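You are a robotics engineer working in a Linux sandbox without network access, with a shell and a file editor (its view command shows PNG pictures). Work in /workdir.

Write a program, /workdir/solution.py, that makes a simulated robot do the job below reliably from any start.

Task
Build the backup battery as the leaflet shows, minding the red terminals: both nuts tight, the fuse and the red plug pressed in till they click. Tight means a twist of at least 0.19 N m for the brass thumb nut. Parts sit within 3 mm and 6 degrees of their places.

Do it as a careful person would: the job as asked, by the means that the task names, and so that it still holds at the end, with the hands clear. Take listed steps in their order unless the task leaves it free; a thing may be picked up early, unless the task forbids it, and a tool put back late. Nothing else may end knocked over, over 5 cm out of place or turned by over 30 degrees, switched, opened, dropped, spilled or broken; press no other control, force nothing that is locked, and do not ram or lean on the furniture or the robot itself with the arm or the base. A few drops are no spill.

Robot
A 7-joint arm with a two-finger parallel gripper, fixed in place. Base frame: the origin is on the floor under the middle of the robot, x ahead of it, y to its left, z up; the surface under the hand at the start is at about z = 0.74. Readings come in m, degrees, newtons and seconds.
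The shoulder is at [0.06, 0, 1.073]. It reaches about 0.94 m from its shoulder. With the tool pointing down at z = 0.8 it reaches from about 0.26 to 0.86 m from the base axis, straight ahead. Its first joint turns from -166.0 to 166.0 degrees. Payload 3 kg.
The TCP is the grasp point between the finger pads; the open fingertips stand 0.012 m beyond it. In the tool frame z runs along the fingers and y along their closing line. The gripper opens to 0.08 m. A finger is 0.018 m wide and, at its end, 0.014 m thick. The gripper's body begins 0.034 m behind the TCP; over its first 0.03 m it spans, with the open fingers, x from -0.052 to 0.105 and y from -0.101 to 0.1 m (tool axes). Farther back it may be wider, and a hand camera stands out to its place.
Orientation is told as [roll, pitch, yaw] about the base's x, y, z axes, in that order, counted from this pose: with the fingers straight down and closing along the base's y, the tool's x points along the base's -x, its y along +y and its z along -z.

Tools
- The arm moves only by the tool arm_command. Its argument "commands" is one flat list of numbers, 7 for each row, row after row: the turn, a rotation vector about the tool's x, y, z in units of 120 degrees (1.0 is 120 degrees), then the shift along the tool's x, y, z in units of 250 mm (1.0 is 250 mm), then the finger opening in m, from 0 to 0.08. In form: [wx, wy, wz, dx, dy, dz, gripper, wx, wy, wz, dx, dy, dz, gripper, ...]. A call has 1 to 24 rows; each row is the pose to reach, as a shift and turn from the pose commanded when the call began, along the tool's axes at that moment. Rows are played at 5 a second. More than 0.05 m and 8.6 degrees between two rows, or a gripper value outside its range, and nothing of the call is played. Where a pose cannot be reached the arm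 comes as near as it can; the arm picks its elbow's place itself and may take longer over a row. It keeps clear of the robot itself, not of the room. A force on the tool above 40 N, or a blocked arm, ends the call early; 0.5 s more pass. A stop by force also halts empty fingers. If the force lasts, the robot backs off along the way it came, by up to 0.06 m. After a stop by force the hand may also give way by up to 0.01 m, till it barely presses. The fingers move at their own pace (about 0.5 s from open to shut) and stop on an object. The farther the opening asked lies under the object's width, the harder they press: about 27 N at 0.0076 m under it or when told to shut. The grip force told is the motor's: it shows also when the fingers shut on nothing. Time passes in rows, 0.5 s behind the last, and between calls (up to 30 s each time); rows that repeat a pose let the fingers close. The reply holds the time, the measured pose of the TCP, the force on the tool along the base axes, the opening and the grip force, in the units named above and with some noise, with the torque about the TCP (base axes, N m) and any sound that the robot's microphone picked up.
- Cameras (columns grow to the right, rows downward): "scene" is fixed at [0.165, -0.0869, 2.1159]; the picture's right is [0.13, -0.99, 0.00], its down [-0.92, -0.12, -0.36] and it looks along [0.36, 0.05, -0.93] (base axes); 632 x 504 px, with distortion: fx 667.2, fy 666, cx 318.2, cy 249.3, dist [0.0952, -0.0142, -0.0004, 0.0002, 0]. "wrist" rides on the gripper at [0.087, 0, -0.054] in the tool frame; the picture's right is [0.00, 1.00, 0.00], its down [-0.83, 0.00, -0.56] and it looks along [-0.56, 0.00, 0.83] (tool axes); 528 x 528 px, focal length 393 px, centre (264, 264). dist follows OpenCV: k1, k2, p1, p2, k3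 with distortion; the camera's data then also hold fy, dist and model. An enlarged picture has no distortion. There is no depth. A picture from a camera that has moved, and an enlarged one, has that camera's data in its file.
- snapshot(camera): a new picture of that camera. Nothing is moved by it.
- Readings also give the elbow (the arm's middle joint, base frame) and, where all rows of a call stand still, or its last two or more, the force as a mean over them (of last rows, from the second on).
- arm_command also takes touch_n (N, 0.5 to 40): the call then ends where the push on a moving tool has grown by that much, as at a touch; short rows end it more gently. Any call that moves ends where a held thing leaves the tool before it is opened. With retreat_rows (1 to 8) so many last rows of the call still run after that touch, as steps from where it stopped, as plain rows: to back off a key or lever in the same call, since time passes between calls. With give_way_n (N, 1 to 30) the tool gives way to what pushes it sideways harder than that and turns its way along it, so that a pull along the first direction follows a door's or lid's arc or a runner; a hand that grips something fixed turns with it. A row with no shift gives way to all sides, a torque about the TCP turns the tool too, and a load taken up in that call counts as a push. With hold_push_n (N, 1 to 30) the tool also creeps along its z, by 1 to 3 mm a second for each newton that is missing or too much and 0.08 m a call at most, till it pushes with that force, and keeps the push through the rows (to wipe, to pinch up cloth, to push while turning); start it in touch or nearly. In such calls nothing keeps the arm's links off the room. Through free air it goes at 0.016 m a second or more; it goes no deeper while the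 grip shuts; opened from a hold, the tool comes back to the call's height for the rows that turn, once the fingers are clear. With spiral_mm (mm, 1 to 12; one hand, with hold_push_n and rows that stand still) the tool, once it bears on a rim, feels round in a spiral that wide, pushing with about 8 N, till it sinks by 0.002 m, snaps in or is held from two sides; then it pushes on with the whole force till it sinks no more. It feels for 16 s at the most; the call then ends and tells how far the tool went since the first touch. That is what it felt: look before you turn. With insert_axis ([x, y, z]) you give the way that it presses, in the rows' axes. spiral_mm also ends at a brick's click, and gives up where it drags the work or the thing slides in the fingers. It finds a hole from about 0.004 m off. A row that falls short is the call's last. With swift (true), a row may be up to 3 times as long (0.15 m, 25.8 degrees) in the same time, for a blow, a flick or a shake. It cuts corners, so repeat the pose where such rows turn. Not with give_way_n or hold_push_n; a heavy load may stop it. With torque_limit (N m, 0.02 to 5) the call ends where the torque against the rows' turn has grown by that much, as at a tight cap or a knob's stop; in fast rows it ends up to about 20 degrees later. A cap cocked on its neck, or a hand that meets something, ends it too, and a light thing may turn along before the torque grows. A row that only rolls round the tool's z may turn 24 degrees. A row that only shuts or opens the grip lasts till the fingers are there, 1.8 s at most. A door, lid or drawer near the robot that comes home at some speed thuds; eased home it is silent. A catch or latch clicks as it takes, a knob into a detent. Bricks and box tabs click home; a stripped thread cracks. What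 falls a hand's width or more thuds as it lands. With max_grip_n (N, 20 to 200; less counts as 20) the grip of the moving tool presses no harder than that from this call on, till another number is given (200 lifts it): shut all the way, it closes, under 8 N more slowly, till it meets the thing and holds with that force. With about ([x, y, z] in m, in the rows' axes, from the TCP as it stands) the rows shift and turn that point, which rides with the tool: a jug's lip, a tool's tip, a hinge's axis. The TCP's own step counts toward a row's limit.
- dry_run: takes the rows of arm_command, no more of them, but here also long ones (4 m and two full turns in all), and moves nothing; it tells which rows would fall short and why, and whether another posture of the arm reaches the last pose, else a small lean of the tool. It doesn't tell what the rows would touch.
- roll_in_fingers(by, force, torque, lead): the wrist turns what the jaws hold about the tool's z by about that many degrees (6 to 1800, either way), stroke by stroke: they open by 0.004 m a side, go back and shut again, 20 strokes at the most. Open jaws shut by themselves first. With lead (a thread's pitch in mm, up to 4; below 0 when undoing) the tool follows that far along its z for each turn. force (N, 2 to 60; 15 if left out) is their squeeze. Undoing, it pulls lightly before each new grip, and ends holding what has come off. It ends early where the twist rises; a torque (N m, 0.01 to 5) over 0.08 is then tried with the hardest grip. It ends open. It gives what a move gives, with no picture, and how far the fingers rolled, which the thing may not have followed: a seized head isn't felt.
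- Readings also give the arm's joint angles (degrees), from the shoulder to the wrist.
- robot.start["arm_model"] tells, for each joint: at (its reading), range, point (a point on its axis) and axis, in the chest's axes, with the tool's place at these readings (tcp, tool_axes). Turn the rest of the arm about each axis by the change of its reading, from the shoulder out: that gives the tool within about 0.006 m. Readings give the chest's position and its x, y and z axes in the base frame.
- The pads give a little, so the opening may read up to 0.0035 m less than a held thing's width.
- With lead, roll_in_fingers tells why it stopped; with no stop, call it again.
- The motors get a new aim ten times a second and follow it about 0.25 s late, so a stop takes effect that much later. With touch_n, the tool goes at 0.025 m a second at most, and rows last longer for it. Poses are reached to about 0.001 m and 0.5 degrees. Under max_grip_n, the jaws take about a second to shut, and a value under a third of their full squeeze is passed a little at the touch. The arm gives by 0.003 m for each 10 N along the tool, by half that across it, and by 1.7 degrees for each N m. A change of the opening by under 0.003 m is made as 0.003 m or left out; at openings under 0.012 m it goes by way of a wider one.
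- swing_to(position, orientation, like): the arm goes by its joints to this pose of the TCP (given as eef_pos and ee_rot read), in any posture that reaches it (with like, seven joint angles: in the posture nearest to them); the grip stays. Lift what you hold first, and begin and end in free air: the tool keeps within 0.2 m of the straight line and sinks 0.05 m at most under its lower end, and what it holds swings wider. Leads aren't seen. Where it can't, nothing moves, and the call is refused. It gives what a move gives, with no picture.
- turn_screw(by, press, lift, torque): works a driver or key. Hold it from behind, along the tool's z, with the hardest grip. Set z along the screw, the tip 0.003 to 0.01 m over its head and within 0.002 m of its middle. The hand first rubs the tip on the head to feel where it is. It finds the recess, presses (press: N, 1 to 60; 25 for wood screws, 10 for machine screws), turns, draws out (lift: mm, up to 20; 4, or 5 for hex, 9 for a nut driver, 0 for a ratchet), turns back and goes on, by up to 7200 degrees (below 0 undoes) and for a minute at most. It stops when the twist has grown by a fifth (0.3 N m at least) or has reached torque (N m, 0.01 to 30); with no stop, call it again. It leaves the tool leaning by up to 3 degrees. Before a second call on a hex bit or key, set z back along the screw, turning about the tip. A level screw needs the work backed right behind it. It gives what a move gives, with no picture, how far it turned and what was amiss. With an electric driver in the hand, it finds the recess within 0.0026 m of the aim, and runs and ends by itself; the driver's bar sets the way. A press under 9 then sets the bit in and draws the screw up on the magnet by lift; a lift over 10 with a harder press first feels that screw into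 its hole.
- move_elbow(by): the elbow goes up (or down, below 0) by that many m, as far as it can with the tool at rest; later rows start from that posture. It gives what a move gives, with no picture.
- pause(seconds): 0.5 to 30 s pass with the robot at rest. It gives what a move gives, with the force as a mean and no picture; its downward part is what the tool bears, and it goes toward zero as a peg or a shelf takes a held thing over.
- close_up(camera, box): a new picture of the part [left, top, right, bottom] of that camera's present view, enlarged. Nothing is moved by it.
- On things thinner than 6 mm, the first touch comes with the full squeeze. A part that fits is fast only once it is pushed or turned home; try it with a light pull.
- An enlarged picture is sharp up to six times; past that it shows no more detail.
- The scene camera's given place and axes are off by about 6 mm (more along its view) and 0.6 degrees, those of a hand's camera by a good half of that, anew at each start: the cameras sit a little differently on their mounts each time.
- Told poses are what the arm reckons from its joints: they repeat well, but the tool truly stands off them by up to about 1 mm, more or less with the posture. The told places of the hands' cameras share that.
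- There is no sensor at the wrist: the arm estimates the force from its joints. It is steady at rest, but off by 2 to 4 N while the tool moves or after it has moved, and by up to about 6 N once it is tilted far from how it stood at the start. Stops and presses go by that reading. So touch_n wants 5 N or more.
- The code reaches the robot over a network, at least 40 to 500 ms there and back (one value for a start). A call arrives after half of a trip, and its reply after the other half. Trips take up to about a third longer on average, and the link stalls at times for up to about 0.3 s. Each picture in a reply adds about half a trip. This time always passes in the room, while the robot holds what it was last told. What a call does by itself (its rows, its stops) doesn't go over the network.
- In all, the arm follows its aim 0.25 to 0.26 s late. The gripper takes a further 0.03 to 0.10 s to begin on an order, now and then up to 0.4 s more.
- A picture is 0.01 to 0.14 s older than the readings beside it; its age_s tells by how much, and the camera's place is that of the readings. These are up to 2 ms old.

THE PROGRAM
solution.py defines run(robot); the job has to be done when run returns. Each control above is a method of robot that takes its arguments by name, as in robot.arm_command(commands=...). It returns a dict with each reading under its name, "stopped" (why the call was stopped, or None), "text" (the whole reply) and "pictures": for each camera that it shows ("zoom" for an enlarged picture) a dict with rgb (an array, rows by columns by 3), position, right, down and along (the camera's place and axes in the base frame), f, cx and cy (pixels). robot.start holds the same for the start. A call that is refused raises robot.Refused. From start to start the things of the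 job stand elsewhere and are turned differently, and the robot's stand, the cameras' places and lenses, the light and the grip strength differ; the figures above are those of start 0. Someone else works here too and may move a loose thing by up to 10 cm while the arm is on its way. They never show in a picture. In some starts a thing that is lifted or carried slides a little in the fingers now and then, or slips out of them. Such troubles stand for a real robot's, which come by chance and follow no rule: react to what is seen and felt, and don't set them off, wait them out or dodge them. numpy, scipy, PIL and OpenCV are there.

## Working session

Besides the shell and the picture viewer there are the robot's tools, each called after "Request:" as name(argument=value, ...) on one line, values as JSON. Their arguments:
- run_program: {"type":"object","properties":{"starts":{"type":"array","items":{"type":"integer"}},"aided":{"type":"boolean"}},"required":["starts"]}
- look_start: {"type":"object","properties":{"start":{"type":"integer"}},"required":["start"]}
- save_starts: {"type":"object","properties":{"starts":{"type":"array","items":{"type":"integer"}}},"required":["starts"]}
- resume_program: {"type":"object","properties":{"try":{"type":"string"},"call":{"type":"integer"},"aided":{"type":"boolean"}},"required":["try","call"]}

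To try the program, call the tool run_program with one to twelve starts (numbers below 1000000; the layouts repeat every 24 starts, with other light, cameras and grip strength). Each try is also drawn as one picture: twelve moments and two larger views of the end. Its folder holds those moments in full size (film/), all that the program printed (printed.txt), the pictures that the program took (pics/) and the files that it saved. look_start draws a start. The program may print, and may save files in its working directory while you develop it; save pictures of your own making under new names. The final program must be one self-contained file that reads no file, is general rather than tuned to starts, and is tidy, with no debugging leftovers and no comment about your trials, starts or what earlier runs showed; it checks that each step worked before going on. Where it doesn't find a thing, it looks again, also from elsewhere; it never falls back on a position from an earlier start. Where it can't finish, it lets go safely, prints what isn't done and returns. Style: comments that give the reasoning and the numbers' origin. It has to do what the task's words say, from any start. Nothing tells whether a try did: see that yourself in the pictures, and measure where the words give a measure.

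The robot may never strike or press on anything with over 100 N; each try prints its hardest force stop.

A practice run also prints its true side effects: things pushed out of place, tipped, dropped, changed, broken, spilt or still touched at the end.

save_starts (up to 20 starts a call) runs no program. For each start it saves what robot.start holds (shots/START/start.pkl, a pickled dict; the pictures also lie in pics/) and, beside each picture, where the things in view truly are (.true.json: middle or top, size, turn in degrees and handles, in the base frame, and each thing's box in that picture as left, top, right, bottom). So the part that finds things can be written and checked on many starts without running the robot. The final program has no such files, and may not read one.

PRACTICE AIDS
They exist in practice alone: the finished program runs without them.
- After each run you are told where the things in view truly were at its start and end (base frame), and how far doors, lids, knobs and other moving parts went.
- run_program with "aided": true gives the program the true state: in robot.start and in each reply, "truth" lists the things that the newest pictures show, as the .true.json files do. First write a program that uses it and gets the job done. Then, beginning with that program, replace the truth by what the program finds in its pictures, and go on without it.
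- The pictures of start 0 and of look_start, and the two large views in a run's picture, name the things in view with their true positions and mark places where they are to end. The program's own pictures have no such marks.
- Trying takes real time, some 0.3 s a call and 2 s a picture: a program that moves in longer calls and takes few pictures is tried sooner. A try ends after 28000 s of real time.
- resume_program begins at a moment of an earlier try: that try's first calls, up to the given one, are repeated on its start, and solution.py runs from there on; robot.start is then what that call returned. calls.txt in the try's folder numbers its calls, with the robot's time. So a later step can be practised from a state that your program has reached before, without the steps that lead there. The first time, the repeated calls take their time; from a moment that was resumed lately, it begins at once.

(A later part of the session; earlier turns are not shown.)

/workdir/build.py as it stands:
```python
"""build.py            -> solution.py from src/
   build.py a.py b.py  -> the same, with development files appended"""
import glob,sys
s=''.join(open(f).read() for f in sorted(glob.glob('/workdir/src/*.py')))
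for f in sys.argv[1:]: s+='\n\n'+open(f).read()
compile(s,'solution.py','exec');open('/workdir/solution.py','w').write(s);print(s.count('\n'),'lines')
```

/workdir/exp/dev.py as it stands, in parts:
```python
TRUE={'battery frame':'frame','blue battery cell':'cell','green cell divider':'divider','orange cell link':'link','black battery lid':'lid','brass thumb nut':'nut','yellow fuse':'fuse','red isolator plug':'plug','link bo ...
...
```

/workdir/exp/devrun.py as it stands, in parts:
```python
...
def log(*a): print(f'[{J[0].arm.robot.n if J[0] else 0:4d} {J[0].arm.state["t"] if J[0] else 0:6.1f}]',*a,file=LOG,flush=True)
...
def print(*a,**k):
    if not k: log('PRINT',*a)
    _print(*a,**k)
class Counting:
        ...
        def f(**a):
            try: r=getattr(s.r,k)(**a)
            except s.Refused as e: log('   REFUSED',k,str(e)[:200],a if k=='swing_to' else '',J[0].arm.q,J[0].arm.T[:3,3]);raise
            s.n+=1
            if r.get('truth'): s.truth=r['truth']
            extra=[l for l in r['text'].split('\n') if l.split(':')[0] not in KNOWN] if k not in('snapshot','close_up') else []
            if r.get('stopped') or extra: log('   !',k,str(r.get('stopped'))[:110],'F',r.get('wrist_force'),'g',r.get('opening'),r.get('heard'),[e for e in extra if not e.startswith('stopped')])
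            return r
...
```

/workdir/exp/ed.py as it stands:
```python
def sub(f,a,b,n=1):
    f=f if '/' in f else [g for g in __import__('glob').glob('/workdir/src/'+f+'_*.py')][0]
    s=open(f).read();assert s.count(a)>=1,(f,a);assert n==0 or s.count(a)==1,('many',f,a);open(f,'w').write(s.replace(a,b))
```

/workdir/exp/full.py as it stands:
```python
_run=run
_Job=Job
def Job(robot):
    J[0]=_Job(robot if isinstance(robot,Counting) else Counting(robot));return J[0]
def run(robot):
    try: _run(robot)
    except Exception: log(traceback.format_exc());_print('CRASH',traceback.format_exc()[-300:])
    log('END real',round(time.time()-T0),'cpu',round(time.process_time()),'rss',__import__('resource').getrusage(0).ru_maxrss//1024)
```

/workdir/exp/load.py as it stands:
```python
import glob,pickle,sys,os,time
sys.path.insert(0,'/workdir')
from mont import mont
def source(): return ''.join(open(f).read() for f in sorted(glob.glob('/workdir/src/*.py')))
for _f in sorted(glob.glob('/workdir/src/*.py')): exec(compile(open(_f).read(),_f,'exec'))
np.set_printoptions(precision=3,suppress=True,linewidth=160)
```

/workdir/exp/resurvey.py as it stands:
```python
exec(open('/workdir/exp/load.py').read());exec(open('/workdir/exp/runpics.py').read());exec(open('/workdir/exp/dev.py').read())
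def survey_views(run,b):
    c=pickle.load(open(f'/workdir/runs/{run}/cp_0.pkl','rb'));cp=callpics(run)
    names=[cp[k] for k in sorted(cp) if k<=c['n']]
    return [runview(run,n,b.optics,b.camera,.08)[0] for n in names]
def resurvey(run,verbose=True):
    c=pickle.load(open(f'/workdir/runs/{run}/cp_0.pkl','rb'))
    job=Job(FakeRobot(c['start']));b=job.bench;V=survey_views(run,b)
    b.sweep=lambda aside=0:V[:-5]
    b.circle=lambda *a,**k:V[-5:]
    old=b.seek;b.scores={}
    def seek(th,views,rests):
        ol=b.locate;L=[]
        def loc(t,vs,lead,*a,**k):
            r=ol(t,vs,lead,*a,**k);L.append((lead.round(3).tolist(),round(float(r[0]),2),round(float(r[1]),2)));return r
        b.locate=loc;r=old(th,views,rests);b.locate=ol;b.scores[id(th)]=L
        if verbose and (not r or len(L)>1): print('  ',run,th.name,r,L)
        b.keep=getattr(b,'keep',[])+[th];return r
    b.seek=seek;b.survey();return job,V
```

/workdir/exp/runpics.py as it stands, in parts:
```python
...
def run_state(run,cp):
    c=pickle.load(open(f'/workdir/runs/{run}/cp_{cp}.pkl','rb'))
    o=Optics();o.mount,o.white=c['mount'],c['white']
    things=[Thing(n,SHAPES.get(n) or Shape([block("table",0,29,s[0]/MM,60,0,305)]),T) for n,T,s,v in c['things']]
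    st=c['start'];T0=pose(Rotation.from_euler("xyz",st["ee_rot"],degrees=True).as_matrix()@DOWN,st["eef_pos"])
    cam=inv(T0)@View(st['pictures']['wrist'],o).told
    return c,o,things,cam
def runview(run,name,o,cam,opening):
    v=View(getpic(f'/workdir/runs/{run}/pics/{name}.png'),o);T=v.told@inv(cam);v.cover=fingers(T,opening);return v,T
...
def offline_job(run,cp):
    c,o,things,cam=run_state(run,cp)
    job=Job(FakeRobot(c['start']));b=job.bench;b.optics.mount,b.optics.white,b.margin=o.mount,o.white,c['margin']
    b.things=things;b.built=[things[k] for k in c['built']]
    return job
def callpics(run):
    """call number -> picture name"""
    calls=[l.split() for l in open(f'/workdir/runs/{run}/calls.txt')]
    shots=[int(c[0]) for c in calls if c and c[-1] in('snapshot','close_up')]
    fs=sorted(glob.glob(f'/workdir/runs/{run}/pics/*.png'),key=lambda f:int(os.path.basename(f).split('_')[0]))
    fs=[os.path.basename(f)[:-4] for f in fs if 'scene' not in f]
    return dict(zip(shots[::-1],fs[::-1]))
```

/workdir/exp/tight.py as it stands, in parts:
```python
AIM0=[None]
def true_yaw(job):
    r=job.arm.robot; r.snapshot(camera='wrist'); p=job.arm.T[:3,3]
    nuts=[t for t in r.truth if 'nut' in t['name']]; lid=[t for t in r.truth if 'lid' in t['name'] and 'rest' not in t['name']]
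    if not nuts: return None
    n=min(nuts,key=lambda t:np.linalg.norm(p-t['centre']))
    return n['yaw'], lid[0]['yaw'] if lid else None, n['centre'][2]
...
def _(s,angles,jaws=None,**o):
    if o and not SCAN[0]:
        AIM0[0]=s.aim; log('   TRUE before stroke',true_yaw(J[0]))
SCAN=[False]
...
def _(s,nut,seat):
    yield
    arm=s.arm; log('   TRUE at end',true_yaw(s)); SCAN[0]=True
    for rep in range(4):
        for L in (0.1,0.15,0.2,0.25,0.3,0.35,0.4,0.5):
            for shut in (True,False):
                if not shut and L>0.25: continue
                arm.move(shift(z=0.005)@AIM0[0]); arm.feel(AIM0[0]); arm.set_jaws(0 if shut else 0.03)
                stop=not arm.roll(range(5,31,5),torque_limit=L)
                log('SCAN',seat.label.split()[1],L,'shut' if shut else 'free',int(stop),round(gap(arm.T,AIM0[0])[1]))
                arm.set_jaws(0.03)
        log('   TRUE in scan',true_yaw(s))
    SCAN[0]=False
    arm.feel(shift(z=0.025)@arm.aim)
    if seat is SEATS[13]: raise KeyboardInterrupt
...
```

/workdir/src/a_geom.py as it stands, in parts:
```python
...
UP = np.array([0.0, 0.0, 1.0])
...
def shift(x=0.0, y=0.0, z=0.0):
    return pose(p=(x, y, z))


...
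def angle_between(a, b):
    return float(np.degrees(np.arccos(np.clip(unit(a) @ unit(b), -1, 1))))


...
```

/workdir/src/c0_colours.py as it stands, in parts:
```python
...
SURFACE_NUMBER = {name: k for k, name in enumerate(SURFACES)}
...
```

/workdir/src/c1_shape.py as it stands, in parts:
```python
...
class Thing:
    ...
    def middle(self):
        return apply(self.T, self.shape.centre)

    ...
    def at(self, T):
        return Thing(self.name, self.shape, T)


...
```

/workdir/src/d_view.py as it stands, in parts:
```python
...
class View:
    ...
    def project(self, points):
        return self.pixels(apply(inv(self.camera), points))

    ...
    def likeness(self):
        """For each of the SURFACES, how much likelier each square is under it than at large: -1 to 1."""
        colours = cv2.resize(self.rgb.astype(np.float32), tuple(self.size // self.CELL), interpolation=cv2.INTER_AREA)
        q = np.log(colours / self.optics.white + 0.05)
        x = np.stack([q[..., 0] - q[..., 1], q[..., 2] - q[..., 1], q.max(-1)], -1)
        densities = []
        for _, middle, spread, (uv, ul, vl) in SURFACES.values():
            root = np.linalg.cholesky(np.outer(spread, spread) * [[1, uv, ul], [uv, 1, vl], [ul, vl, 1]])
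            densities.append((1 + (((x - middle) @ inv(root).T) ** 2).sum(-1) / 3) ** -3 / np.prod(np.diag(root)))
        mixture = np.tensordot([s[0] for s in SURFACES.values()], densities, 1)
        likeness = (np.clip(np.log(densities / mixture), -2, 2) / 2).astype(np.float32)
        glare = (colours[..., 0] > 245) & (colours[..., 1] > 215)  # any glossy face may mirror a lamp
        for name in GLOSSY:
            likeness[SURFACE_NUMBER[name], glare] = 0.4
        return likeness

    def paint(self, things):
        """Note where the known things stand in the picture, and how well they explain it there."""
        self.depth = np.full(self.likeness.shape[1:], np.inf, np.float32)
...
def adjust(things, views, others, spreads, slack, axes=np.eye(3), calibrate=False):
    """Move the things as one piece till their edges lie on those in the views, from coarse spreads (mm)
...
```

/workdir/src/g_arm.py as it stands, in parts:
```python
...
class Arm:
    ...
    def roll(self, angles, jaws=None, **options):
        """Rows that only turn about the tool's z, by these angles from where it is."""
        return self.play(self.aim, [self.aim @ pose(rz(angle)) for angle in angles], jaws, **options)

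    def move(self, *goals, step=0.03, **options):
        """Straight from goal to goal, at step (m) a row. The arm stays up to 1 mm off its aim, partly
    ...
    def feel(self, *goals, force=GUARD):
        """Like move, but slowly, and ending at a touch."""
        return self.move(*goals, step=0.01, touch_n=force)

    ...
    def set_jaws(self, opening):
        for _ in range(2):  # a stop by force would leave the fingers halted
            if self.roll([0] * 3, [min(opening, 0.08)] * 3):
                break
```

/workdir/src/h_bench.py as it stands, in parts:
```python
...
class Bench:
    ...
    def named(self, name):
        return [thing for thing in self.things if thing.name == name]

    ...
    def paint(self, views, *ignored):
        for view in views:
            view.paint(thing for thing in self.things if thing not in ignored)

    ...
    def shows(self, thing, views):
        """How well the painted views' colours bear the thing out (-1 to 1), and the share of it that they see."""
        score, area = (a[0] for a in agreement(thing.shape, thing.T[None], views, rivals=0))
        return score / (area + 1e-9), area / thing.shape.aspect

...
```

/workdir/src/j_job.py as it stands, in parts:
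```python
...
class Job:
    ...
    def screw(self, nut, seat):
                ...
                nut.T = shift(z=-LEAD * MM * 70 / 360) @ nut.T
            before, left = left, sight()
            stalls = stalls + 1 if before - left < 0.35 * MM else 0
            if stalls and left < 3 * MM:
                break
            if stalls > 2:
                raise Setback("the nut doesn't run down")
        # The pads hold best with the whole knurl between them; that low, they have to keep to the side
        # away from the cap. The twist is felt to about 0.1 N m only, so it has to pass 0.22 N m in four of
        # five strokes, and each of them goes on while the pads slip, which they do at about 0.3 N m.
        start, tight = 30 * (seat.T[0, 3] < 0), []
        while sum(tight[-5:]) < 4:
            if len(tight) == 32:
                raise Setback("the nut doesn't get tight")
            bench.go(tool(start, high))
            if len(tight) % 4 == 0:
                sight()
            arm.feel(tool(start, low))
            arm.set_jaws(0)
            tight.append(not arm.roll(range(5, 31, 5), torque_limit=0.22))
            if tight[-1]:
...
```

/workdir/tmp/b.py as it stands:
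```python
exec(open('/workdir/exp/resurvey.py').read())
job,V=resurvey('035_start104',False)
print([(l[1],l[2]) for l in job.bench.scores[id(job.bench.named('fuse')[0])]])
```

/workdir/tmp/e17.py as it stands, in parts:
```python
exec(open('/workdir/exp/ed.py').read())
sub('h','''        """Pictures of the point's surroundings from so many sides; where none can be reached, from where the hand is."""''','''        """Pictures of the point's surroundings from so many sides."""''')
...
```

View /workdir/tmp/m.png

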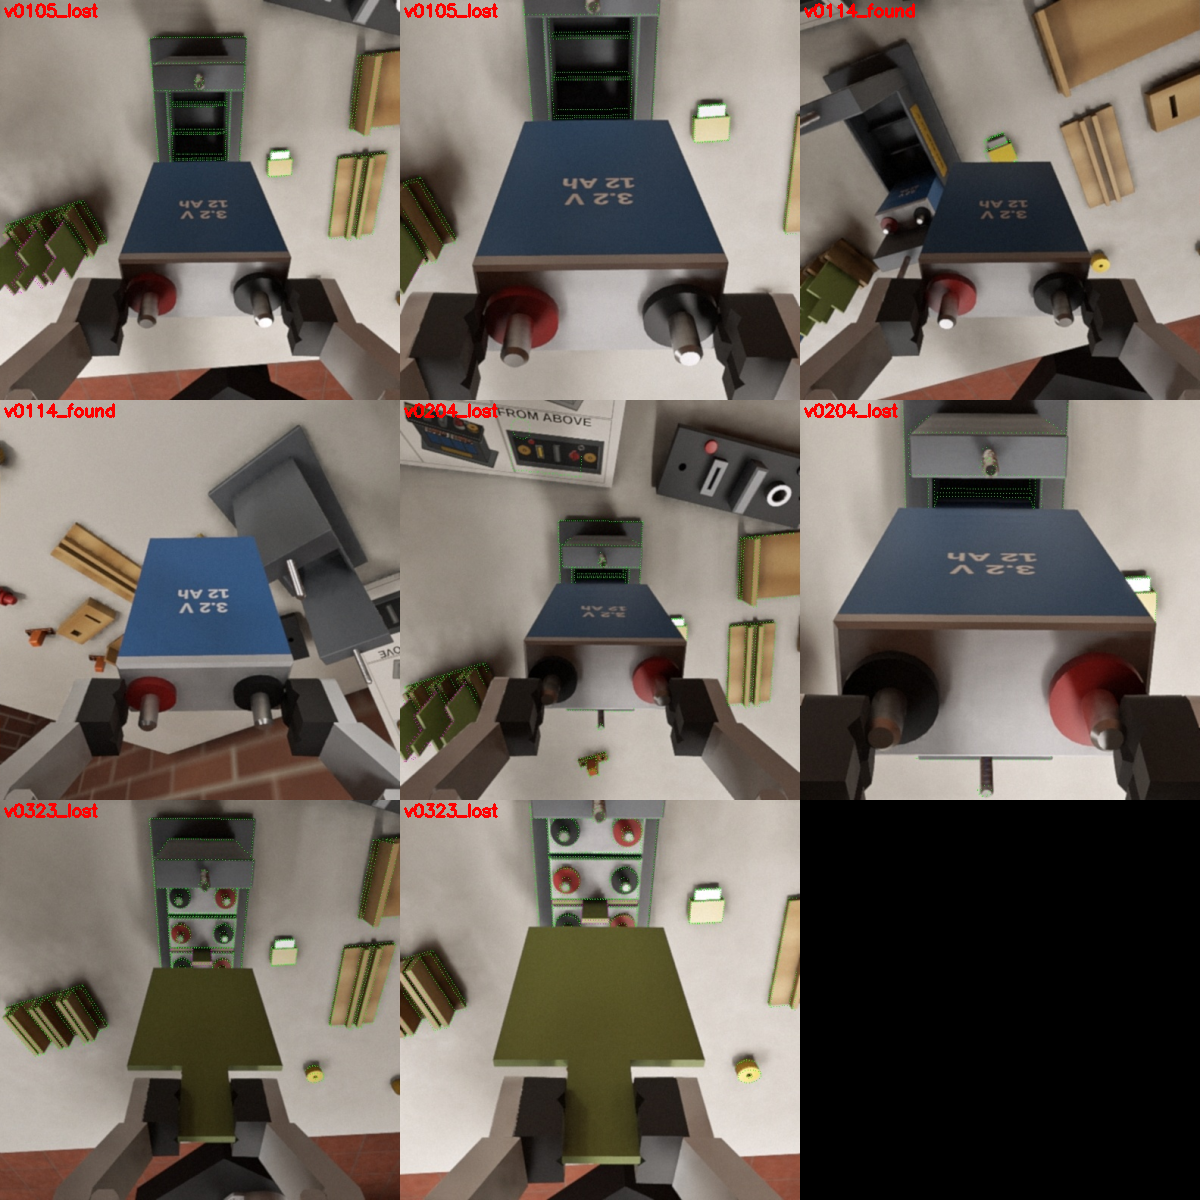

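```bash
cd /workdir && sed -n 110,229p src/d_view.py; cat src/c0_colours.py; cat > tmp/g1.py <<'EOF'
exec(open('/workdir/exp/resurvey.py').read())
run='041_start36';cp=callpics(run)
for k,n in ((1,105),(3,204),(6,323)):
    job=offline_job(run,k);b=job.bench
    name=cp[max(c for c in cp if c<=n)-1] if max(c for c in cp if c<=n)-1 in cp else None
    v,T=runview(run,name,b.optics,b.camera,.05);f=b.named('fuse')[0]
    if n==105: f=offline_job(run,0).bench.named('fuse')[0]
    uv=v.project(f.middle[None]+[[0,0,.003]])[0].astype(int)
    print(name,uv,v.rgb[uv[1]-2:uv[1]+3,uv[0]-2:uv[0]+3].mean((0,1)),b.optics.white,{s:round(float(v.likeness[i][uv[1]//2,uv[0]//2]),2) for s,i in SURFACE_NUMBER.items() if v.likeness[i][uv[1]//2,uv[0]//2]>-.5})
EOF
python3 tmp/g1.py
```

```text
                                          borderMode=cv2.BORDER_REPLICATE) / 3
        slope = np.linalg.norm(profile[:, 2:] - profile[:, :-2], axis=2)
        before, here, after = slope[:, :-2], slope[:, 1:-1], slope[:, 2:]
        peak = np.where((here > before) & (here >= after), here, 0)
        place = offsets[2:-2] + 0.5 * (before - after) / np.minimum(before - 2 * here + after, -1e-6)
        best = np.argsort(-peak, axis=1)[:, :count]
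        return np.take_along_axis(place, best, 1), np.take_along_axis(peak, best, 1)


# ---------------------------------------------------------------- fitting edges

def hidden(points, eye, others):
    """Which points lie behind one of the other things."""
    result = np.zeros(len(points), bool)
    rays, distance = unit(points - eye), np.linalg.norm(points - eye, axis=1)
    for other in others:
        near = (np.linalg.norm(np.cross(rays, other.middle - eye), axis=1) < other.shape.radius) & ~result
        if near.any():
            depth = other.shape.cast(apply(inv(other.T), eye), rays[near] @ other.T[:3, :3])[0]
            result[near] = depth < distance[near] - MM
    return result


class Outline:
    """The edges of a thing that one view should show, and the steps found within reach (m) of them."""

    FAINT = 0.02  # a step this small is about three times the pictures' grain

    def __init__(self, thing, view, reach, others, count=400):
        shape, T, self.view = thing.shape, thing.T, view
        self.scale = np.linalg.norm(thing.middle - view.eye) / view.f  # m per pixel
        self.points = np.zeros((0, 3))
        if not view.inside(view.project(thing.middle), -shape.radius / self.scale):
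            return
        edge, share = shape.visible_edges(apply(inv(T), view.eye), max(3 * self.scale, 20 * shape.radius / count))
        world = apply(T, shape.edge_points(edge, share))
        keep = view.inside(view.project(world), 4)
        keep[keep] = ~hidden(world[keep], view.eye, view.cover + [o for o in others if o is not thing])
        if keep.sum() < 5:
            return
        self.edge, self.share = edge[keep], share[keep]
        self.points, self.uv = shape.edge_points(self.edge, self.share), view.project(world[keep])
        along = unit(shape.ends[self.edge, 1] - shape.ends[self.edge, 0])
        self.normal = unit(view.project(apply(T, self.points + along * 0.1 * MM)) - self.uv)[:, ::-1] * (1, -1)
        self.found, strength = view.steps(self.uv, self.normal, int(np.clip(reach / self.scale, 3, 60)))
        strength = np.where(strength > 0.15 * strength[:, :1], strength, 0)
        self.strength = strength ** 2 / (strength ** 2 + (2 * self.FAINT) ** 2) * (strength > self.FAINT)
        self.strength *= self.colouring(thing)

    def colouring(self, thing):
        """How well the colours beside each step suit its edge, 0.2 to 1: where the thing lies they
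        should be its own, but for glare, and beyond its outline they should be others."""
        view, shape = self.view, thing.shape
        expected, beside = [], []
        for aside in (-2.5, 2.5):
            rays = view.rays(self.uv + aside * self.normal) @ thing.T[:3, :3]
            depth, solid, _ = shape.cast(apply(inv(thing.T), view.eye), rays)
            expected.append(np.where(np.isfinite(depth), shape.layers[solid], -1)[:, None])
            at = self.uv[:, None] + (self.found[..., None] + aside) * self.normal[:, None]
            beside.append(np.clip(at // view.CELL, 0, view.size // view.CELL - 1).astype(int).T[::-1])
        fits = []
        for own, other, (v, u) in zip(expected, expected[::-1], beside):
            fits.append(np.where(own >= 0, np.clip(0.85 + 0.5 * view.likeness[own, v.T, u.T], 0.45, 1),
                                 np.clip(1.2 - 0.75 * view.likeness[other, v.T, u.T], 0.45, 1)))
        return np.where(self.edge[:, None] < shape.n_solid_edges, fits[0] * fits[1], np.maximum(*fits))

    def moved(self, local):
        """How far (m) the edges have gone along their lines, with the thing at local in the camera's axes."""
        return ((self.view.pixels(apply(local, self.points)) - self.uv) * self.normal).sum(1) * self.scale

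    def match(self, moved, spread):
        """The way (m) from each edge to its likeliest step, and the belief in that."""
        spread = max(spread, 0.7 * self.scale)
        way = self.found * self.scale - moved[:, None]
        belief = self.strength / (1 + (way / spread) ** 2 / 2) ** 2
        best = belief.argmax(1)[:, None]
        return np.take_along_axis(way, best, 1)[:, 0], np.take_along_axis(belief, best, 1)[:, 0]


# How far a fit may plausibly move a thing: turns (degrees), then shifts (mm).
ANYHOW = (15, 15, 15, 10, 10, 10)
ON_TABLE = (0.01, 0.01, 15, 10, 10, 0.01)
MOUNT_SLACK = (0.5, 0.5, 0.5, 4, 4, 4)  # as the camera's data are said to be off


def adjust(things, views, others, spreads, slack, axes=np.eye(3), calibrate=False):
    """Move the things as one piece till their edges lie on those in the views, from coarse spreads (mm)
    to fine; slack counts along the axes. With calibrate each moves by itself, and the camera's mount is
    fitted too. Returns the share of the edges that were found."""
    optics = views[0].optics
    pivots = [pose(axes, thing.middle) for thing in (things if calibrate else things[:1])]
    pieces = [k * calibrate for k in range(len(things))]
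    slack = np.reshape([MOUNT_SLACK if calibrate else (1e-6,) * 6] + [slack] * len(pivots), (-1, 2, 3))
    stiffness = (slack * [[np.pi / 180], [MM]]).ravel() ** -2.0
    x, mount = np.zeros(len(stiffness)), optics.mount
    rests = [inv(pivots[k]) @ thing.T for k, thing in zip(pieces, things)]
    probes = [nudge(e) for e in np.eye(6) * 1e-5]
    for spread in np.array(spreads) * MM:
        terms = []
        for (k, thing, rest), view in itertools.product(zip(pieces, things, rests), views):
            outline = Outline(thing, view, 3 * spread, others)
            if len(outline.points):
                C, A = inv(view.camera), thing.T @ inv(rest)
                J = [outline.moved(inv(p) @ C @ thing.T) for p in probes]
                J += [outline.moved(C @ A @ p @ rest) for p in probes]
                # Neighbouring edge points err alike, so one view counts as 30 points at most.
                weight = min(1, 30 / len(outline.points)) / ((0.2 * MM) ** 2 + (0.6 * outline.scale) ** 2)
                terms.append((thing, outline, np.array(J).T / 1e-5, np.r_[0:6, 6 * k + 6:6 * k + 12], weight))
        for _ in range(4):
            H, b, beliefs = np.diag(stiffness), -stiffness * x, [np.zeros(10)]
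            for thing, outline, J, columns, weight in terms:
                way, belief = outline.match(outline.moved(inv(outline.view.camera) @ thing.T), spread)
                H[np.ix_(columns, columns)] += weight * J.T @ (J * belief[:, None])
                b[columns] += weight * J.T @ (belief * way)
                beliefs.append(belief)
            x += np.linalg.solve(H, b)
            optics.mount = mount @ nudge(x[:6]) if calibrate else mount
            for k, thing, rest in zip(pieces, things, rests):
                thing.T = pivots[k] @ nudge(x[6 * k + 6:6 * k + 12]) @ rest
    return float(np.concatenate(beliefs).mean())

# ---------------------------------------------------------------- colours
# Each surface as a heavy-tailed cloud in (log red/green, log blue/green, log brightness), with the
# table top as white. Per surface: its share of a picture, then the cloud's middle, spreads and
# correlations, measured on pictures of the parts in light and shade.

SURFACES = {
    "table": (0.6, (0.00, 0.00, 0.04), (0.018, 0.020, 0.102), (-0.22, -0.31, 0.35)),
    "shadow": (0.12, (0.04, -0.04, -0.25), (0.026, 0.024, 0.139), (-0.36, -0.36, 0.16)),
    "floor": (0.05, (0.39, -0.13, -0.29), (0.076, 0.054, 0.199), (-0.83, -0.68, 0.72)),
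    "wood": (0.06, (0.22, -0.39, -0.18), (0.066, 0.072, 0.330), (-0.74, -0.74, 0.51)),
    "grey": (0.04, (-0.01, 0.04, -0.75), (0.030, 0.031, 0.386), (-0.43, -0.37, 0.26)),
    "black": (0.02, (0.06, 0.00, -1.46), (0.044, 0.037, 0.280), (-0.30, -0.49, 0.30)),
    "blue": (0.02, (-0.34, 0.33, -0.33), (0.115, 0.072, 0.237), (-0.91, -0.23, 0.17)),
    "green": (0.01, (-0.06, -0.63, -0.71), (0.049, 0.100, 0.302), (0.10, -0.33, 0.62)),
    "white": (0.005, (-0.01, 0.04, 0.03), (0.019, 0.018, 0.127), (-0.17, -0.45, 0.29)),
    "silver": (0.005, (-0.01, 0.04, -0.45), (0.023, 0.021, 0.306), (-0.30, -0.35, 0.36)),
    "steel": (0.005, (0.07, -0.02, -0.42), (0.057, 0.036, 0.305), (-0.69, -0.40, 0.50)),
    "red": (0.004, (1.01, -0.05, -0.08), (0.265, 0.050, 0.224), (-0.81, -0.51, 0.56)),
    "yellow": (0.004, (0.11, -1.00, 0.06), (0.038, 0.170, 0.150), (0.22, -0.58, -0.34)),
    "label": (0.002, (0.20, -0.86, -0.25), (0.070, 0.110, 0.330), (0.00, -0.70, -0.20)),
    "orange": (0.003, (0.59, -0.64, -0.04), (0.094, 0.167, 0.207), (-0.57, -0.62, -0.09)),
    "copper": (0.003, (0.56, -0.40, -0.59), (0.308, 0.219, 0.475), (-0.88, -0.36, 0.12)),
    "brass": (0.003, (0.35, -0.89, -0.52), (0.109, 0.129, 0.353), (-0.44, -0.77, 0.17)),
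}
SURFACE_NUMBER = {name: k for k, name in enumerate(SURFACES)}
GLOSSY = ("steel", "orange", "copper", "brass")
MARKS = ("red", "label")  # all that tells one end of a cell, the lid or the frame from the other

123_wrist [369 216] [221.16 204.12 152.44] [175. 167. 158.] {'shadow': -0.48, 'wood': 1.0, 'green': 0.11, 'yellow': -0.31, 'copper': 0.45}
232_wrist [363 304] [39.16 46.28 54.8 ] [175. 167. 158.] {'black': -0.48, 'blue': 1.0, 'copper': 0.34}
359_wrist [375 202] [195.88 182.76 148.32] [175. 167. 158.] {'table': -0.06, 'shadow': 0.48, 'wood': 0.36, 'green': -0.47, 'copper': 0.32}
```

```bash
cd /workdir && cat > tmp/e18.py <<'EOF'
exec(open('/workdir/exp/ed.py').read())
sub('d','''            likeness[SURFACE_NUMBER[name], glare] = 0.4
''','''            likeness[SURFACE_NUMBER[name], glare] = 0.4
        # A sheen pales yellow toward cream, which is less red than pale wood and brighter than the table.
        cream = (x[..., 1] < -0.08) & (np.abs(x[..., 0]) < -0.3 * x[..., 1]) & (x[..., 2] > 0.05)
        likeness[SURFACE_NUMBER["yellow"], cream] = likeness[SURFACE_NUMBER["yellow"], cream].clip(0.4)
''')
EOF
python3 tmp/e18.py; cat >> tmp/g1.py <<'EOF'
    v.paint([f]);print('   shows',b.shows(f,[v]),'outlined',adjust([f.at(f.T)],[v],[],(1.5,1),(1,)*6))
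EOF
python3 tmp/g1.py; cat > tmp/r2.py <<'EOF'
exec(open('/workdir/exp/resurvey.py').read())
import sys
for run in sys.argv[1:]:
    job,V=resurvey(run,False);b=job.bench
    c,o,things,cam=run_state(run,0)
    print(run,len(b.things),[(t.name,t.middle.round(3).tolist(),round(angle_between(t.T[:3,2],UP))) for t in b.things if min([np.linalg.norm(t.middle-u.middle) for u in things if u.name==t.name]+[9])>.004],'fuse',[b.scores.get(id(t))[:2] for t in b.named('fuse')],flush=True)
EOF
export OMP_NUM_THREADS=1; python3 tmp/r2.py 041_start36 040_start100 040_start48 040_start50 040_start53 > tmp/o1.txt 2>&1 & python3 tmp/r2.py 040_start54 040_start97 041_start100 041_start107 > tmp/o2.txt 2>&1; wait; cat tmp/o1.txt tmp/o2.txt
```

```text
123_wrist [369 216] [221.16 204.12 152.44] [175. 167. 158.] {'shadow': -0.48, 'wood': 1.0, 'green': 0.11, 'yellow': 0.4, 'copper': 0.45}
   shows (np.float64(0.2768180980375561), np.float64(1.4364750078852677)) outlined 0.4605455031408076
232_wrist [363 304] [39.16 46.28 54.8 ] [175. 167. 158.] {'black': -0.48, 'blue': 1.0, 'copper': 0.34}
   shows (np.float64(-0.5818031767967371), np.float64(1.3414526342914095)) outlined 0.23676311733597388
359_wrist [375 202] [195.88 182.76 148.32] [175. 167. 158.] {'table': -0.06, 'shadow': 0.48, 'wood': 0.36, 'green': -0.47, 'yellow': 0.4, 'copper': 0.32}
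   shows (np.float64(0.08446496385950801), np.float64(1.4393583368388592)) outlined 0.4157359309712462
041_start36 21 [('leaflet', [0.614, 0.889, 0.858], 30), ('lid', [0.742, 0.559, 0.764], 28)] fuse [[([0.558, 0.479, 0.761], 0.72, 0.55)]]
040_start100 21 [] fuse [[([0.794, 0.222, 0.761], 0.8, 0.58)]]
040_start48 21 [] fuse [[([0.633, 0.023, 0.761], 0.9, 0.66)]]
040_start50 21 [] fuse [[([0.498, -0.404, 0.761], 0.71, 0.58)]]
040_start53 21 [] fuse [[([0.523, 0.241, 0.761], 0.69, 0.62)]]
040_start54 21 [] fuse [[([0.648, 0.581, 0.761], 0.68, 0.51)]]
040_start97 21 [] fuse [[([0.699, -0.107, 0.747], 0.7, 0.54)]]
041_start100 21 [] fuse [[([0.794, 0.222, 0.761], 0.76, 0.59)]]
041_start107 21 [] fuse [[([0.548, -0.291, 0.761], 0.83, 0.63)]]
```

```bash
cd /workdir; for d in runs/037_* runs/038_* runs/039_* runs/040_*; do echo -n "${d#runs/}: "; grep -E "plan the (fuse|plug)|PRINT the (fuse|plug)" $d/log.txt | sed -E 's/^\[[^]]*\] *//; s/plan the (fuse|plug) at .* w ([0-9.]+) tcp .* lean ([0-9>]+) (seat|slot|table) *(\[[^]]* ([0-9.]+) *\])?.*/\1 w\2 \3 \4\6/; s/PRINT the (fuse|plug): /!/' | cut -c1-34 | tr '\n' ';' | sed 's/fuse /F/g; s/plug /P/g; s/\.0 / /g'; echo; done
```

```text
037_start12: 
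037_start13: Fw29 18>18 table0.76;Fw29 60>30 seat;Pw30 30>70 slot;Pw30 6>6 seat;
037_start14: Fw29 3>6 table0.76;Fw29 66>24 seat;Pw30 24>68 slot;Pw30 6>6 seat;!the Plies otherwise than it s;Pw30 6>6 seat;
037_start15: Fw29 12>78 seat;Pw30 30>70 slot;Pw30 6>6 seat;
037_start16: Fw29 48>42 seat;Pw30 30>70 slot;Pw30 6>6 seat;
037_start17: Fw29 6>6 table0.76;Fw29 66>24 seat;!it won't go in;Fw29 0>0 seat;Pw30 0>0 table0.75;Pw30 30>78 seat;
038_start106: Fw29 12>78 seat;Pw30 30>78 seat;
038_start123: Fw29 6>6 table0.76;Fw29 66>24 seat;!it won't go in;Fw29 0>0 seat;Pw30 30>78 seat;!the Phas shifted in the finge;Pw30 6>6 seat;
038_start18: Fw29 30>60 slot;!the Flies otherwise than it s;Fw34 15>15 table0.76;Fw29 66>24 seat;Pw30 0>0 table0.75;Pw30 30>78 seat;
038_start19: Fw29 12>78 seat;Pw30 6>6 table0.75;Pw30 30>78 seat;
038_start20: Fw29 30>60 slot;Fw29 12>12 seat;Pw30 24>68 slot;Pw30 6>6 seat;
038_start36: Fw40 30>30 table0.76;Fw29 60>30 seat;Pw30 30>70 slot;Pw30 6>6 seat;
039_start130: Fw29 24>66 seat;Pw30 30>78 seat;
039_start147: Fw29 6>6 table0.76;Fw29 66>24 seat;Pw30 30>78 seat;
039_start21: Fw29 12>12 table0.74;Fw29 18>72 seat;!it doesn't sit right;Fw9.000000000000002 11>12 seat;Pw30 30>78 seat;
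039_start22: Fw29 24>66 slot;!the Fslipped out of the finge;Fw29 24>66 slot;Fw29 0>0 seat;Pw30 30>78 seat;Pw30 6>6 seat;
039_start23: Fw29 6>6 table0.76;Fw29 66>24 seat;!the Fisn't where it was;Fw29 66>24 seat;Pw30 30>78 seat;
039_start60: Fw34 15>15 table0.74;Fw29 54>36 seat;Pw30 30>70 slot;Pw30 6>6 seat;
040_start100: Fw29 24>66 seat;!it doesn't sit right;Fw9.000000000000002 17>6 seat;Pw30 30>78 seat;!it doesn't sit right;Pw30 6>6 seat;
040_start48: Fw29 24>66 seat;Pw30 30>78 seat;
040_start50: Fw29 42>40 slot;!it won't go into the holder;!the Fhas shifted in the finge;Fw29 0>0 seat;Pw30 24>68 slot;!the Pslipped out of the finge;Pw30 30>78 seat;
040_start53: Fw29 12>78 seat;Pw30 0>0 table0.75;Pw30 30>78 seat;
040_start54: Fw29 18>18 table0.76;Fw29 66>24 seat;Pw30 0>0 table0.75;Pw30 30>78 seat;Pw30 6>6 seat;
040_start97: Fw29 30>60 slot;Fw29 0>0 seat;Pw30 30>70 slot;Pw30 6>6 seat;
```

```bash
cd /workdir && python3 - <<'EOF'
s=open('exp/tight.py').read()
a=s.index("    for rep in range(4):");b=s.index("    SCAN[0]=False")
s=s[:a]+'''    for kind,rows,o in (('slow',list(range(5,31,5)),{}),('slow',list(range(5,31,5)),{}),('fast',[15,30,30],{}),('faster',[23,30,30],{}),('swift',[30,30],dict(swift=True))):
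        for rep in range(4):
            arm.move(shift(z=0.005)@AIM0[0]); arm.feel(AIM0[0]); arm.set_jaws(0)
            try: arm.roll(rows,**o)
            except Setback as e: log('SCAN refused',e)
            arm.set_jaws(0.03)
        log('SCAN',kind,true_yaw(s))
'''+s[b:]
s=s.replace("log('   TRUE at end'","log('SCAN end'").replace("AIM0[0]=s.aim; log('   TRUE before stroke',true_yaw(J[0]))","AIM0[0]=s.aim; log('SCAN before',true_yaw(J[0]))")
open('exp/tight2.py','w').write(s)
EOF
python3 build.py exp/devrun.py exp/hooks.py exp/full.py exp/tight2.py
```

```text
2771 lines
```

Request:
run_program(starts=[36,107,76], aided=true)

```text
start 36: the program ran to its end; ended at 1626 s after 1154 calls; force stops 0; side effects: none; picture: runs/042_start36/film.png
truly, at the start (base frame, m): battery frame middle [0.536, 0.589, 0.821], turned 39.0 degrees; blue battery cell middle [0.482, 0.399, 0.79], turned -64.0 degrees; blue battery cell middle [0.345, 0.544, 0.79], turned 70.0 degrees; blue battery cell middle [0.288, 0.8, 0.79], turned -87.0 degrees; blue battery cell middle [0.182, 0.703, 0.79], turned -31.0 degrees; green cell divider middle [0.259, 0.675, 0.796], turned -33.0 degrees; orange cell link middle [0.805, 0.313, 0.753], turned 84.0 degrees; green cell divider middle [0.295, 0.652, 0.796], turned -33.0 degrees; orange cell link middle [0.33, 0.432, 0.753], turned -32.0 degrees; green cell divider middle [0.326, 0.631, 0.796], turned -33.0 degrees; orange cell link middle [0.729, 0.233, 0.753], turned 98.0 degrees; black battery lid middle [0.741, 0.559, 0.764], turned -63.0 degrees; brass thumb nut middle [0.527, 0.152, 0.748], turned 105.0 degrees; brass thumb nut middle [0.456, 0.29, 0.748], turned 53.0 degrees; yellow fuse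 middle [0.565, 0.484, 0.744], turned 43.0 degrees; red isolator plug middle [0.643, 0.217, 0.749], turned -97.0 degrees
truly, at the end (base frame, m): battery frame middle [0.511, 0.562, 0.821], turned 39.0 degrees; black battery lid middle [0.512, 0.562, 0.878], turned 39.0 degrees; brass thumb nut middle [0.564, 0.605, 0.893], turned -49.0 degrees; brass thumb nut middle [0.457, 0.519, 0.893], turned -89.0 degrees; yellow fuse middle [0.565, 0.494, 0.744], turned 44.0 degrees; red isolator plug middle [0.643, 0.217, 0.749], turned -97.0 degrees; backup battery leaflet middle [0.608, 0.892, 0.873], turned -56.0 degrees; link board middle [0.595, 0.362, 0.747], turned -45.0 degrees; lid rest middle [0.75, 0.407, 0.756], turned -42.0 degrees; divider rack middle [0.293, 0.652, 0.755], turned -33.0 degrees; fuse block middle [0.697, 0.315, 0.748], turned -45.0 degrees
cell 3: stopped on the way: stopped in row 3: the held thing left the tool; the commanded pose is now the measured one
cell 3: the cell slipped out of the fingers
cell 3: a fuse lies 0.010 m from where it was
the middle divider: the divider lies otherwise than it seemed
the middle divider: the divider slipped out of the fingers
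the middle divider: a divider lies 0.050 m from where it was
the right nut: the nut lies otherwise than it seemed
the right nut: a fuse lies 0.000 m from where it was

start 107: the program ran to its end; ended at 1485 s after 1074 calls; force stops 0; side effects: none; picture: runs/042_start107/film.png
truly, at the start (base frame, m): battery frame middle [0.639, 0.009, 0.821], turned -80.0 degrees; blue battery cell middle [0.448, 0.26, 0.79], turned 132.0 degrees; blue battery cell middle [0.526, 0.06, 0.79], turned -128.0 degrees; blue battery cell middle [0.547, 0.22, 0.79], turned 59.0 degrees; blue battery cell middle [0.756, 0.177, 0.79], turned 48.0 degrees; green cell divider middle [0.646, 0.265, 0.796], turned -79.0 degrees; orange cell link middle [0.45, -0.133, 0.753], turned 122.0 degrees; green cell divider middle [0.654, 0.223, 0.796], turned -79.0 degrees; orange cell link middle [0.679, -0.356, 0.753], turned 163.0 degrees; green cell divider middle [0.661, 0.186, 0.796], turned -79.0 degrees; orange cell link middle [0.524, -0.201, 0.753], turned -1.0 degrees; black battery lid middle [0.923, -0.128, 0.768], turned 61.0 degrees; brass thumb nut middle [0.522, 0.0, 0.748], turned 153.0 degrees; brass thumb nut middle [0.458, -0.208, 0.748], turned -40.0 degrees; yellow fuse middle [0.551, -0.291, 0.744], turned 21.0 degrees; red isolator plug middle [0.426, 0.017, 0.749], turned 104.0 degrees
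truly, at the end (base frame, m): battery frame middle [0.638, 0.01, 0.821], turned -81.0 degrees; blue battery cell middle [0.63, 0.055, 0.799], turned -81.0 degrees; black battery lid middle [0.638, 0.01, 0.878], turned -81.0 degrees; brass thumb nut middle [0.627, 0.078, 0.893], turned -115.0 degrees; brass thumb nut middle [0.648, -0.058, 0.893], turned 23.0 degrees; yellow fuse middle [0.551, -0.291, 0.744], turned 21.0 degrees; red isolator plug middle [0.426, 0.017, 0.749], turned 104.0 degrees; link board middle [0.58, -0.16, 0.747], turned -90.0 degrees; fuse block middle [0.615, -0.27, 0.748], turned -90.0 degrees; lid rest middle [0.849, -0.174, 0.756], turned -68.0 degrees; divider rack middle [0.654, 0.225, 0.755], turned -79.0 degrees; backup battery leaflet middle [0.944, 0.233, 0.873], turned -86.0 degrees
cell 3: the cell slipped out of the fingers
the left divider: the divider has shifted in the fingers
the left front link: the link slipped out of the fingers

start 76: the program ran to its end; ended at 1442 s after 1018 calls; force stops 0; side effects: none; picture: runs/042_start76/film.png
truly, at the start (base frame, m): battery frame middle [0.498, 0.542, 0.821], turned -44.0 degrees; blue battery cell middle [0.356, 0.394, 0.79], turned -126.0 degrees; blue battery cell middle [0.153, 0.753, 0.79], turned 150.0 degrees; blue battery cell middle [0.222, 0.571, 0.79], turned 114.0 degrees; blue battery cell middle [0.316, 0.534, 0.79], turned 93.0 degrees; green cell divider middle [0.354, 0.756, 0.796], turned -30.0 degrees; orange cell link middle [0.517, 0.322, 0.753], turned 94.0 degrees; green cell divider middle [0.391, 0.735, 0.796], turned -30.0 degrees; orange cell link middle [0.795, 0.299, 0.753], turned 120.0 degrees; green cell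 divider middle [0.423, 0.717, 0.796], turned -30.0 degrees; orange cell link middle [0.705, 0.316, 0.769], turned -34.0 degrees; black battery lid middle [0.562, 0.64, 0.764], turned -61.0 degrees; brass thumb nut middle [0.672, 0.521, 0.748], turned 108.0 degrees; brass thumb nut middle [0.595, 0.237, 0.748], turned -84.0 degrees; yellow fuse middle [0.811, 0.222, 0.744], turned 16.0 degrees; red isolator plug middle [0.376, 0.464, 0.749], turned -83.0 degrees
truly, at the end (base frame, m): battery frame middle [0.496, 0.542, 0.821], turned -45.0 degrees; blue battery cell middle [0.507, 0.532, 0.799], turned -46.0 degrees; blue battery cell middle [0.486, 0.553, 0.799], turned 134.0 degrees; blue battery cell middle [0.464, 0.575, 0.799], turned -46.0 degrees; black battery lid middle [0.496, 0.542, 0.878], turned -45.0 degrees; brass thumb nut middle [0.545, 0.493, 0.893], turned -167.0 degrees; brass thumb nut middle [0.448, 0.591, 0.893], turned 46.0 degrees; yellow fuse middle [0.811, 0.222, 0.744], turned 16.0 degrees; red isolator plug middle [0.376, 0.464, 0.749], turned -83.0 degrees; link board middle [0.573, 0.382, 0.747], turned -57.0 degrees; lid rest middle [0.735, 0.417, 0.756], turned -45.0 degrees; divider rack middle [0.39, 0.736, 0.755], turned -30.0 degrees
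the left front link: the grip on the link failed
the left nut: the nut lies otherwise than it seemed
```

```bash
cd /workdir; for s in 36 107 76; do echo "== $s"; grep SCAN runs/042_start$s/log.txt | sed -E 's/^\[[^]]*\] *SCAN //; s/, 0\.89[0-9]\)//; s/[(,]//g; s/\.0//g' | cut -c1-90 | tr '\n' ';'; echo; grep -c crack runs/042_start$s/log.txt; done; grep -B8 -A6 "lies otherwise" runs/042_start36/log.txt runs/042_start76/log.txt | grep -E "plan|inspect|PRINT" | cut -c1-200 | sed 's/^runs.042_//'
```

```text
== 36
before 43 40;before 13 40;before -18 40;before -48 40;before -74 40;before -85 40;before -86 40;before -86 40;end -86 40;slow -87 40;slow -88 40;fast -89 40;faster -89 39;refused arm_command was refused: row 1 steps farther than a row can; nothing moved;refused arm_command was refused: row 1 steps farther than a row can; nothing moved;refused arm_command was refused: row 1 steps farther than a row can; nothing moved;refused arm_command was refused: row 1 steps farther than a row can; nothing moved;swift -89 39;before -47 39;before -48 39;before -48 39;before -48 39;end -48 39;slow -48 39;slow -49 39;fast -49 39;faster -49 39;refused arm_command was refused: row 1 steps farther than a row can; nothing moved;refused arm_command was refused: row 1 steps farther than a row can; nothing moved;refused arm_command was refused: row 1 steps farther than a row can; nothing moved;refused arm_command was refused: row 1 steps farther than a row can; nothing moved;swift -49 39;
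0
== 107
before -43 -81;before -73 -81;before -97 -81;before -112 -81;before -112 -81;end -113 -81;slow -113 -81;slow -114 -81;fast -114 -81;faster -115 -81;refused arm_command was refused: row 1 steps farther than a row can; nothing moved;refused arm_command was refused: row 1 steps farther than a row can; nothing moved;refused arm_command was refused: row 1 steps farther than a row can; nothing moved;refused arm_command was refused: row 1 steps farther than a row can; nothing moved;swift -115 -81;before 26 -81;before 25 -81;before 25 -81;before 25 -81;end 25 -81;slow 24 -81;slow 24 -81;fast 24 -81;faster 23 -81;refused arm_command was refused: row 1 steps farther than a row can; nothing moved;refused arm_command was refused: row 1 steps farther than a row can; nothing moved;refused arm_command was refused: row 1 steps farther than a row can; nothing moved;refused arm_command was refused: row 1 steps farther than a row can; nothing moved;swift 23 -81;
0
== 76
before 49 -44;before 48 -45;before 48 -45;before 48 -44;before 48 -44;end 48 -44;slow 48 -44;slow 47 -45;fast 47 -45;faster 47 -44;refused arm_command was refused: row 1 steps farther than a row can; nothing moved;refused arm_command was refused: row 1 steps farther than a row can; nothing moved;refused arm_command was refused: row 1 steps farther than a row can; nothing moved;refused arm_command was refused: row 1 steps farther than a row can; nothing moved;swift 46 -45;before -165 -45;before -165 -45;before -165 -45;before -166 -45;end -166 -45;slow -166 -45;slow -167 -45;fast -167 -45;faster -167 -45;refused arm_command was refused: row 1 steps farther than a row can; nothing moved;refused arm_command was refused: row 1 steps farther than a row can; nothing moved;refused arm_command was refused: row 1 steps farther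 than a row can; nothing moved;refused arm_command was refused: row 1 steps farther than a row can; nothing moved;swift -167 -45;
0
start36/log.txt-[ 290  423.7] plan the middle divider at [0.29 0.65 0.8 ] w 16.0 tcp [ 0.29  0.   92.78] lean 5>6 seat cost 0.0 1.2s
start36/log.txt-[ 295  430.9]   inspect [0.57 0.47] [-5.02  1.09 35.19]mm [-1.25 91.37 -2.94]deg lift 38.7 tilt 90
start36/log.txt:[ 295  430.9] PRINT the middle divider: the divider lies otherwise than it seemed
start36/log.txt-[ 295  430.9] plan the middle divider at [0.33 0.63 0.8 ] w 16.0 tcp [ 0.29  0.   92.78] lean 5>6 seat cost 0.0 0.8s
start36/log.txt-[ 299  434.8]   inspect [0.45 0.4 ] [-39.98   0.54  -1.27]mm [0.29 2.71 0.08]deg lift 4.9 tilt 1
start36/log.txt-[ 318  460.3] PRINT the middle divider: the divider slipped out of the fingers
start36/log.txt-[ 863 1202.2] plan the right nut at [0.53 0.15 0.75] w 25.0 tcp [ 0.    6.54 15.89] lean 29>48 table [0.3  0.43 0.74] tilt 0>0 cost 0.6 5.7s
start36/log.txt-[ 870 1219.3]   inspect [0.66 0.73] [  0.34 -12.24   7.12]mm [-77.43   0.     0.  ]deg lift -0.0 tilt 0
start36/log.txt:[ 870 1219.3] PRINT the right nut: the nut lies otherwise than it seemed
start36/log.txt-[ 870 1219.3] plan the right nut at [0.53 0.15 0.75] w 25.0 tcp [ 0.   0.  18.8] lean 0>0 seat cost 0.6 0.7s
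start36/log.txt-[ 876 1228.6]   inspect [0.71 0.77] [-0.16  0.07 -0.  ]mm [-0.  0. -0.]deg lift -0.0 tilt 0
start76/log.txt-[ 458  612.4] plan the left nut at [0.6  0.24 0.75] w 25.0 tcp [ 0.    5.89 16.54] lean 31>42 seat cost 0.6 0.4s
start76/log.txt-[ 463  622.9]   inspect [0.61 0.74] [  0.61 -12.     5.77]mm [-72.67  -0.    -0.  ]deg lift 0.0 tilt 0
start76/log.txt:[ 463  622.9] PRINT the left nut: the nut lies otherwise than it seemed
start76/log.txt-[ 463  622.9] plan the left nut at [0.59 0.24 0.75] w 25.0 tcp [ 0.   0.  18.8] lean 0>0 seat cost 0.6 0.6s
start76/log.txt-[ 469  634.8]   inspect [0.79 0.74] [ 0.14 -0.31  0.01]mm [-0.  0.  0.]deg lift 0.0 tilt 0
```

```bash
cd /workdir && cat > tmp/e19.py <<'EOF'
exec(open('/workdir/exp/ed.py').read())
sub('j','''so it has to pass 0.22 N m in four of
        # five strokes, and each of them goes on while the pads slip, which they do at about 0.3 N m.''','''so it has to pass 0.22 N m in six of
        # eight strokes, and each of them goes on till the pads slip: at 0.25 N m for a 25 N grip, more for a harder.''')
sub('j','''        while sum(tight[-5:]) < 4:
            if len(tight) == 32:''','''        while sum(tight[-8:]) < 6:
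            if len(tight) == 40:''')
EOF
python3 tmp/e19.py; awk 'length>120 {print FILENAME": "FNR}' src/*.py; cp -r src src_v12; python3 build.py exp/devrun.py exp/hooks.py exp/full.py
```

```text
2739 lines
```

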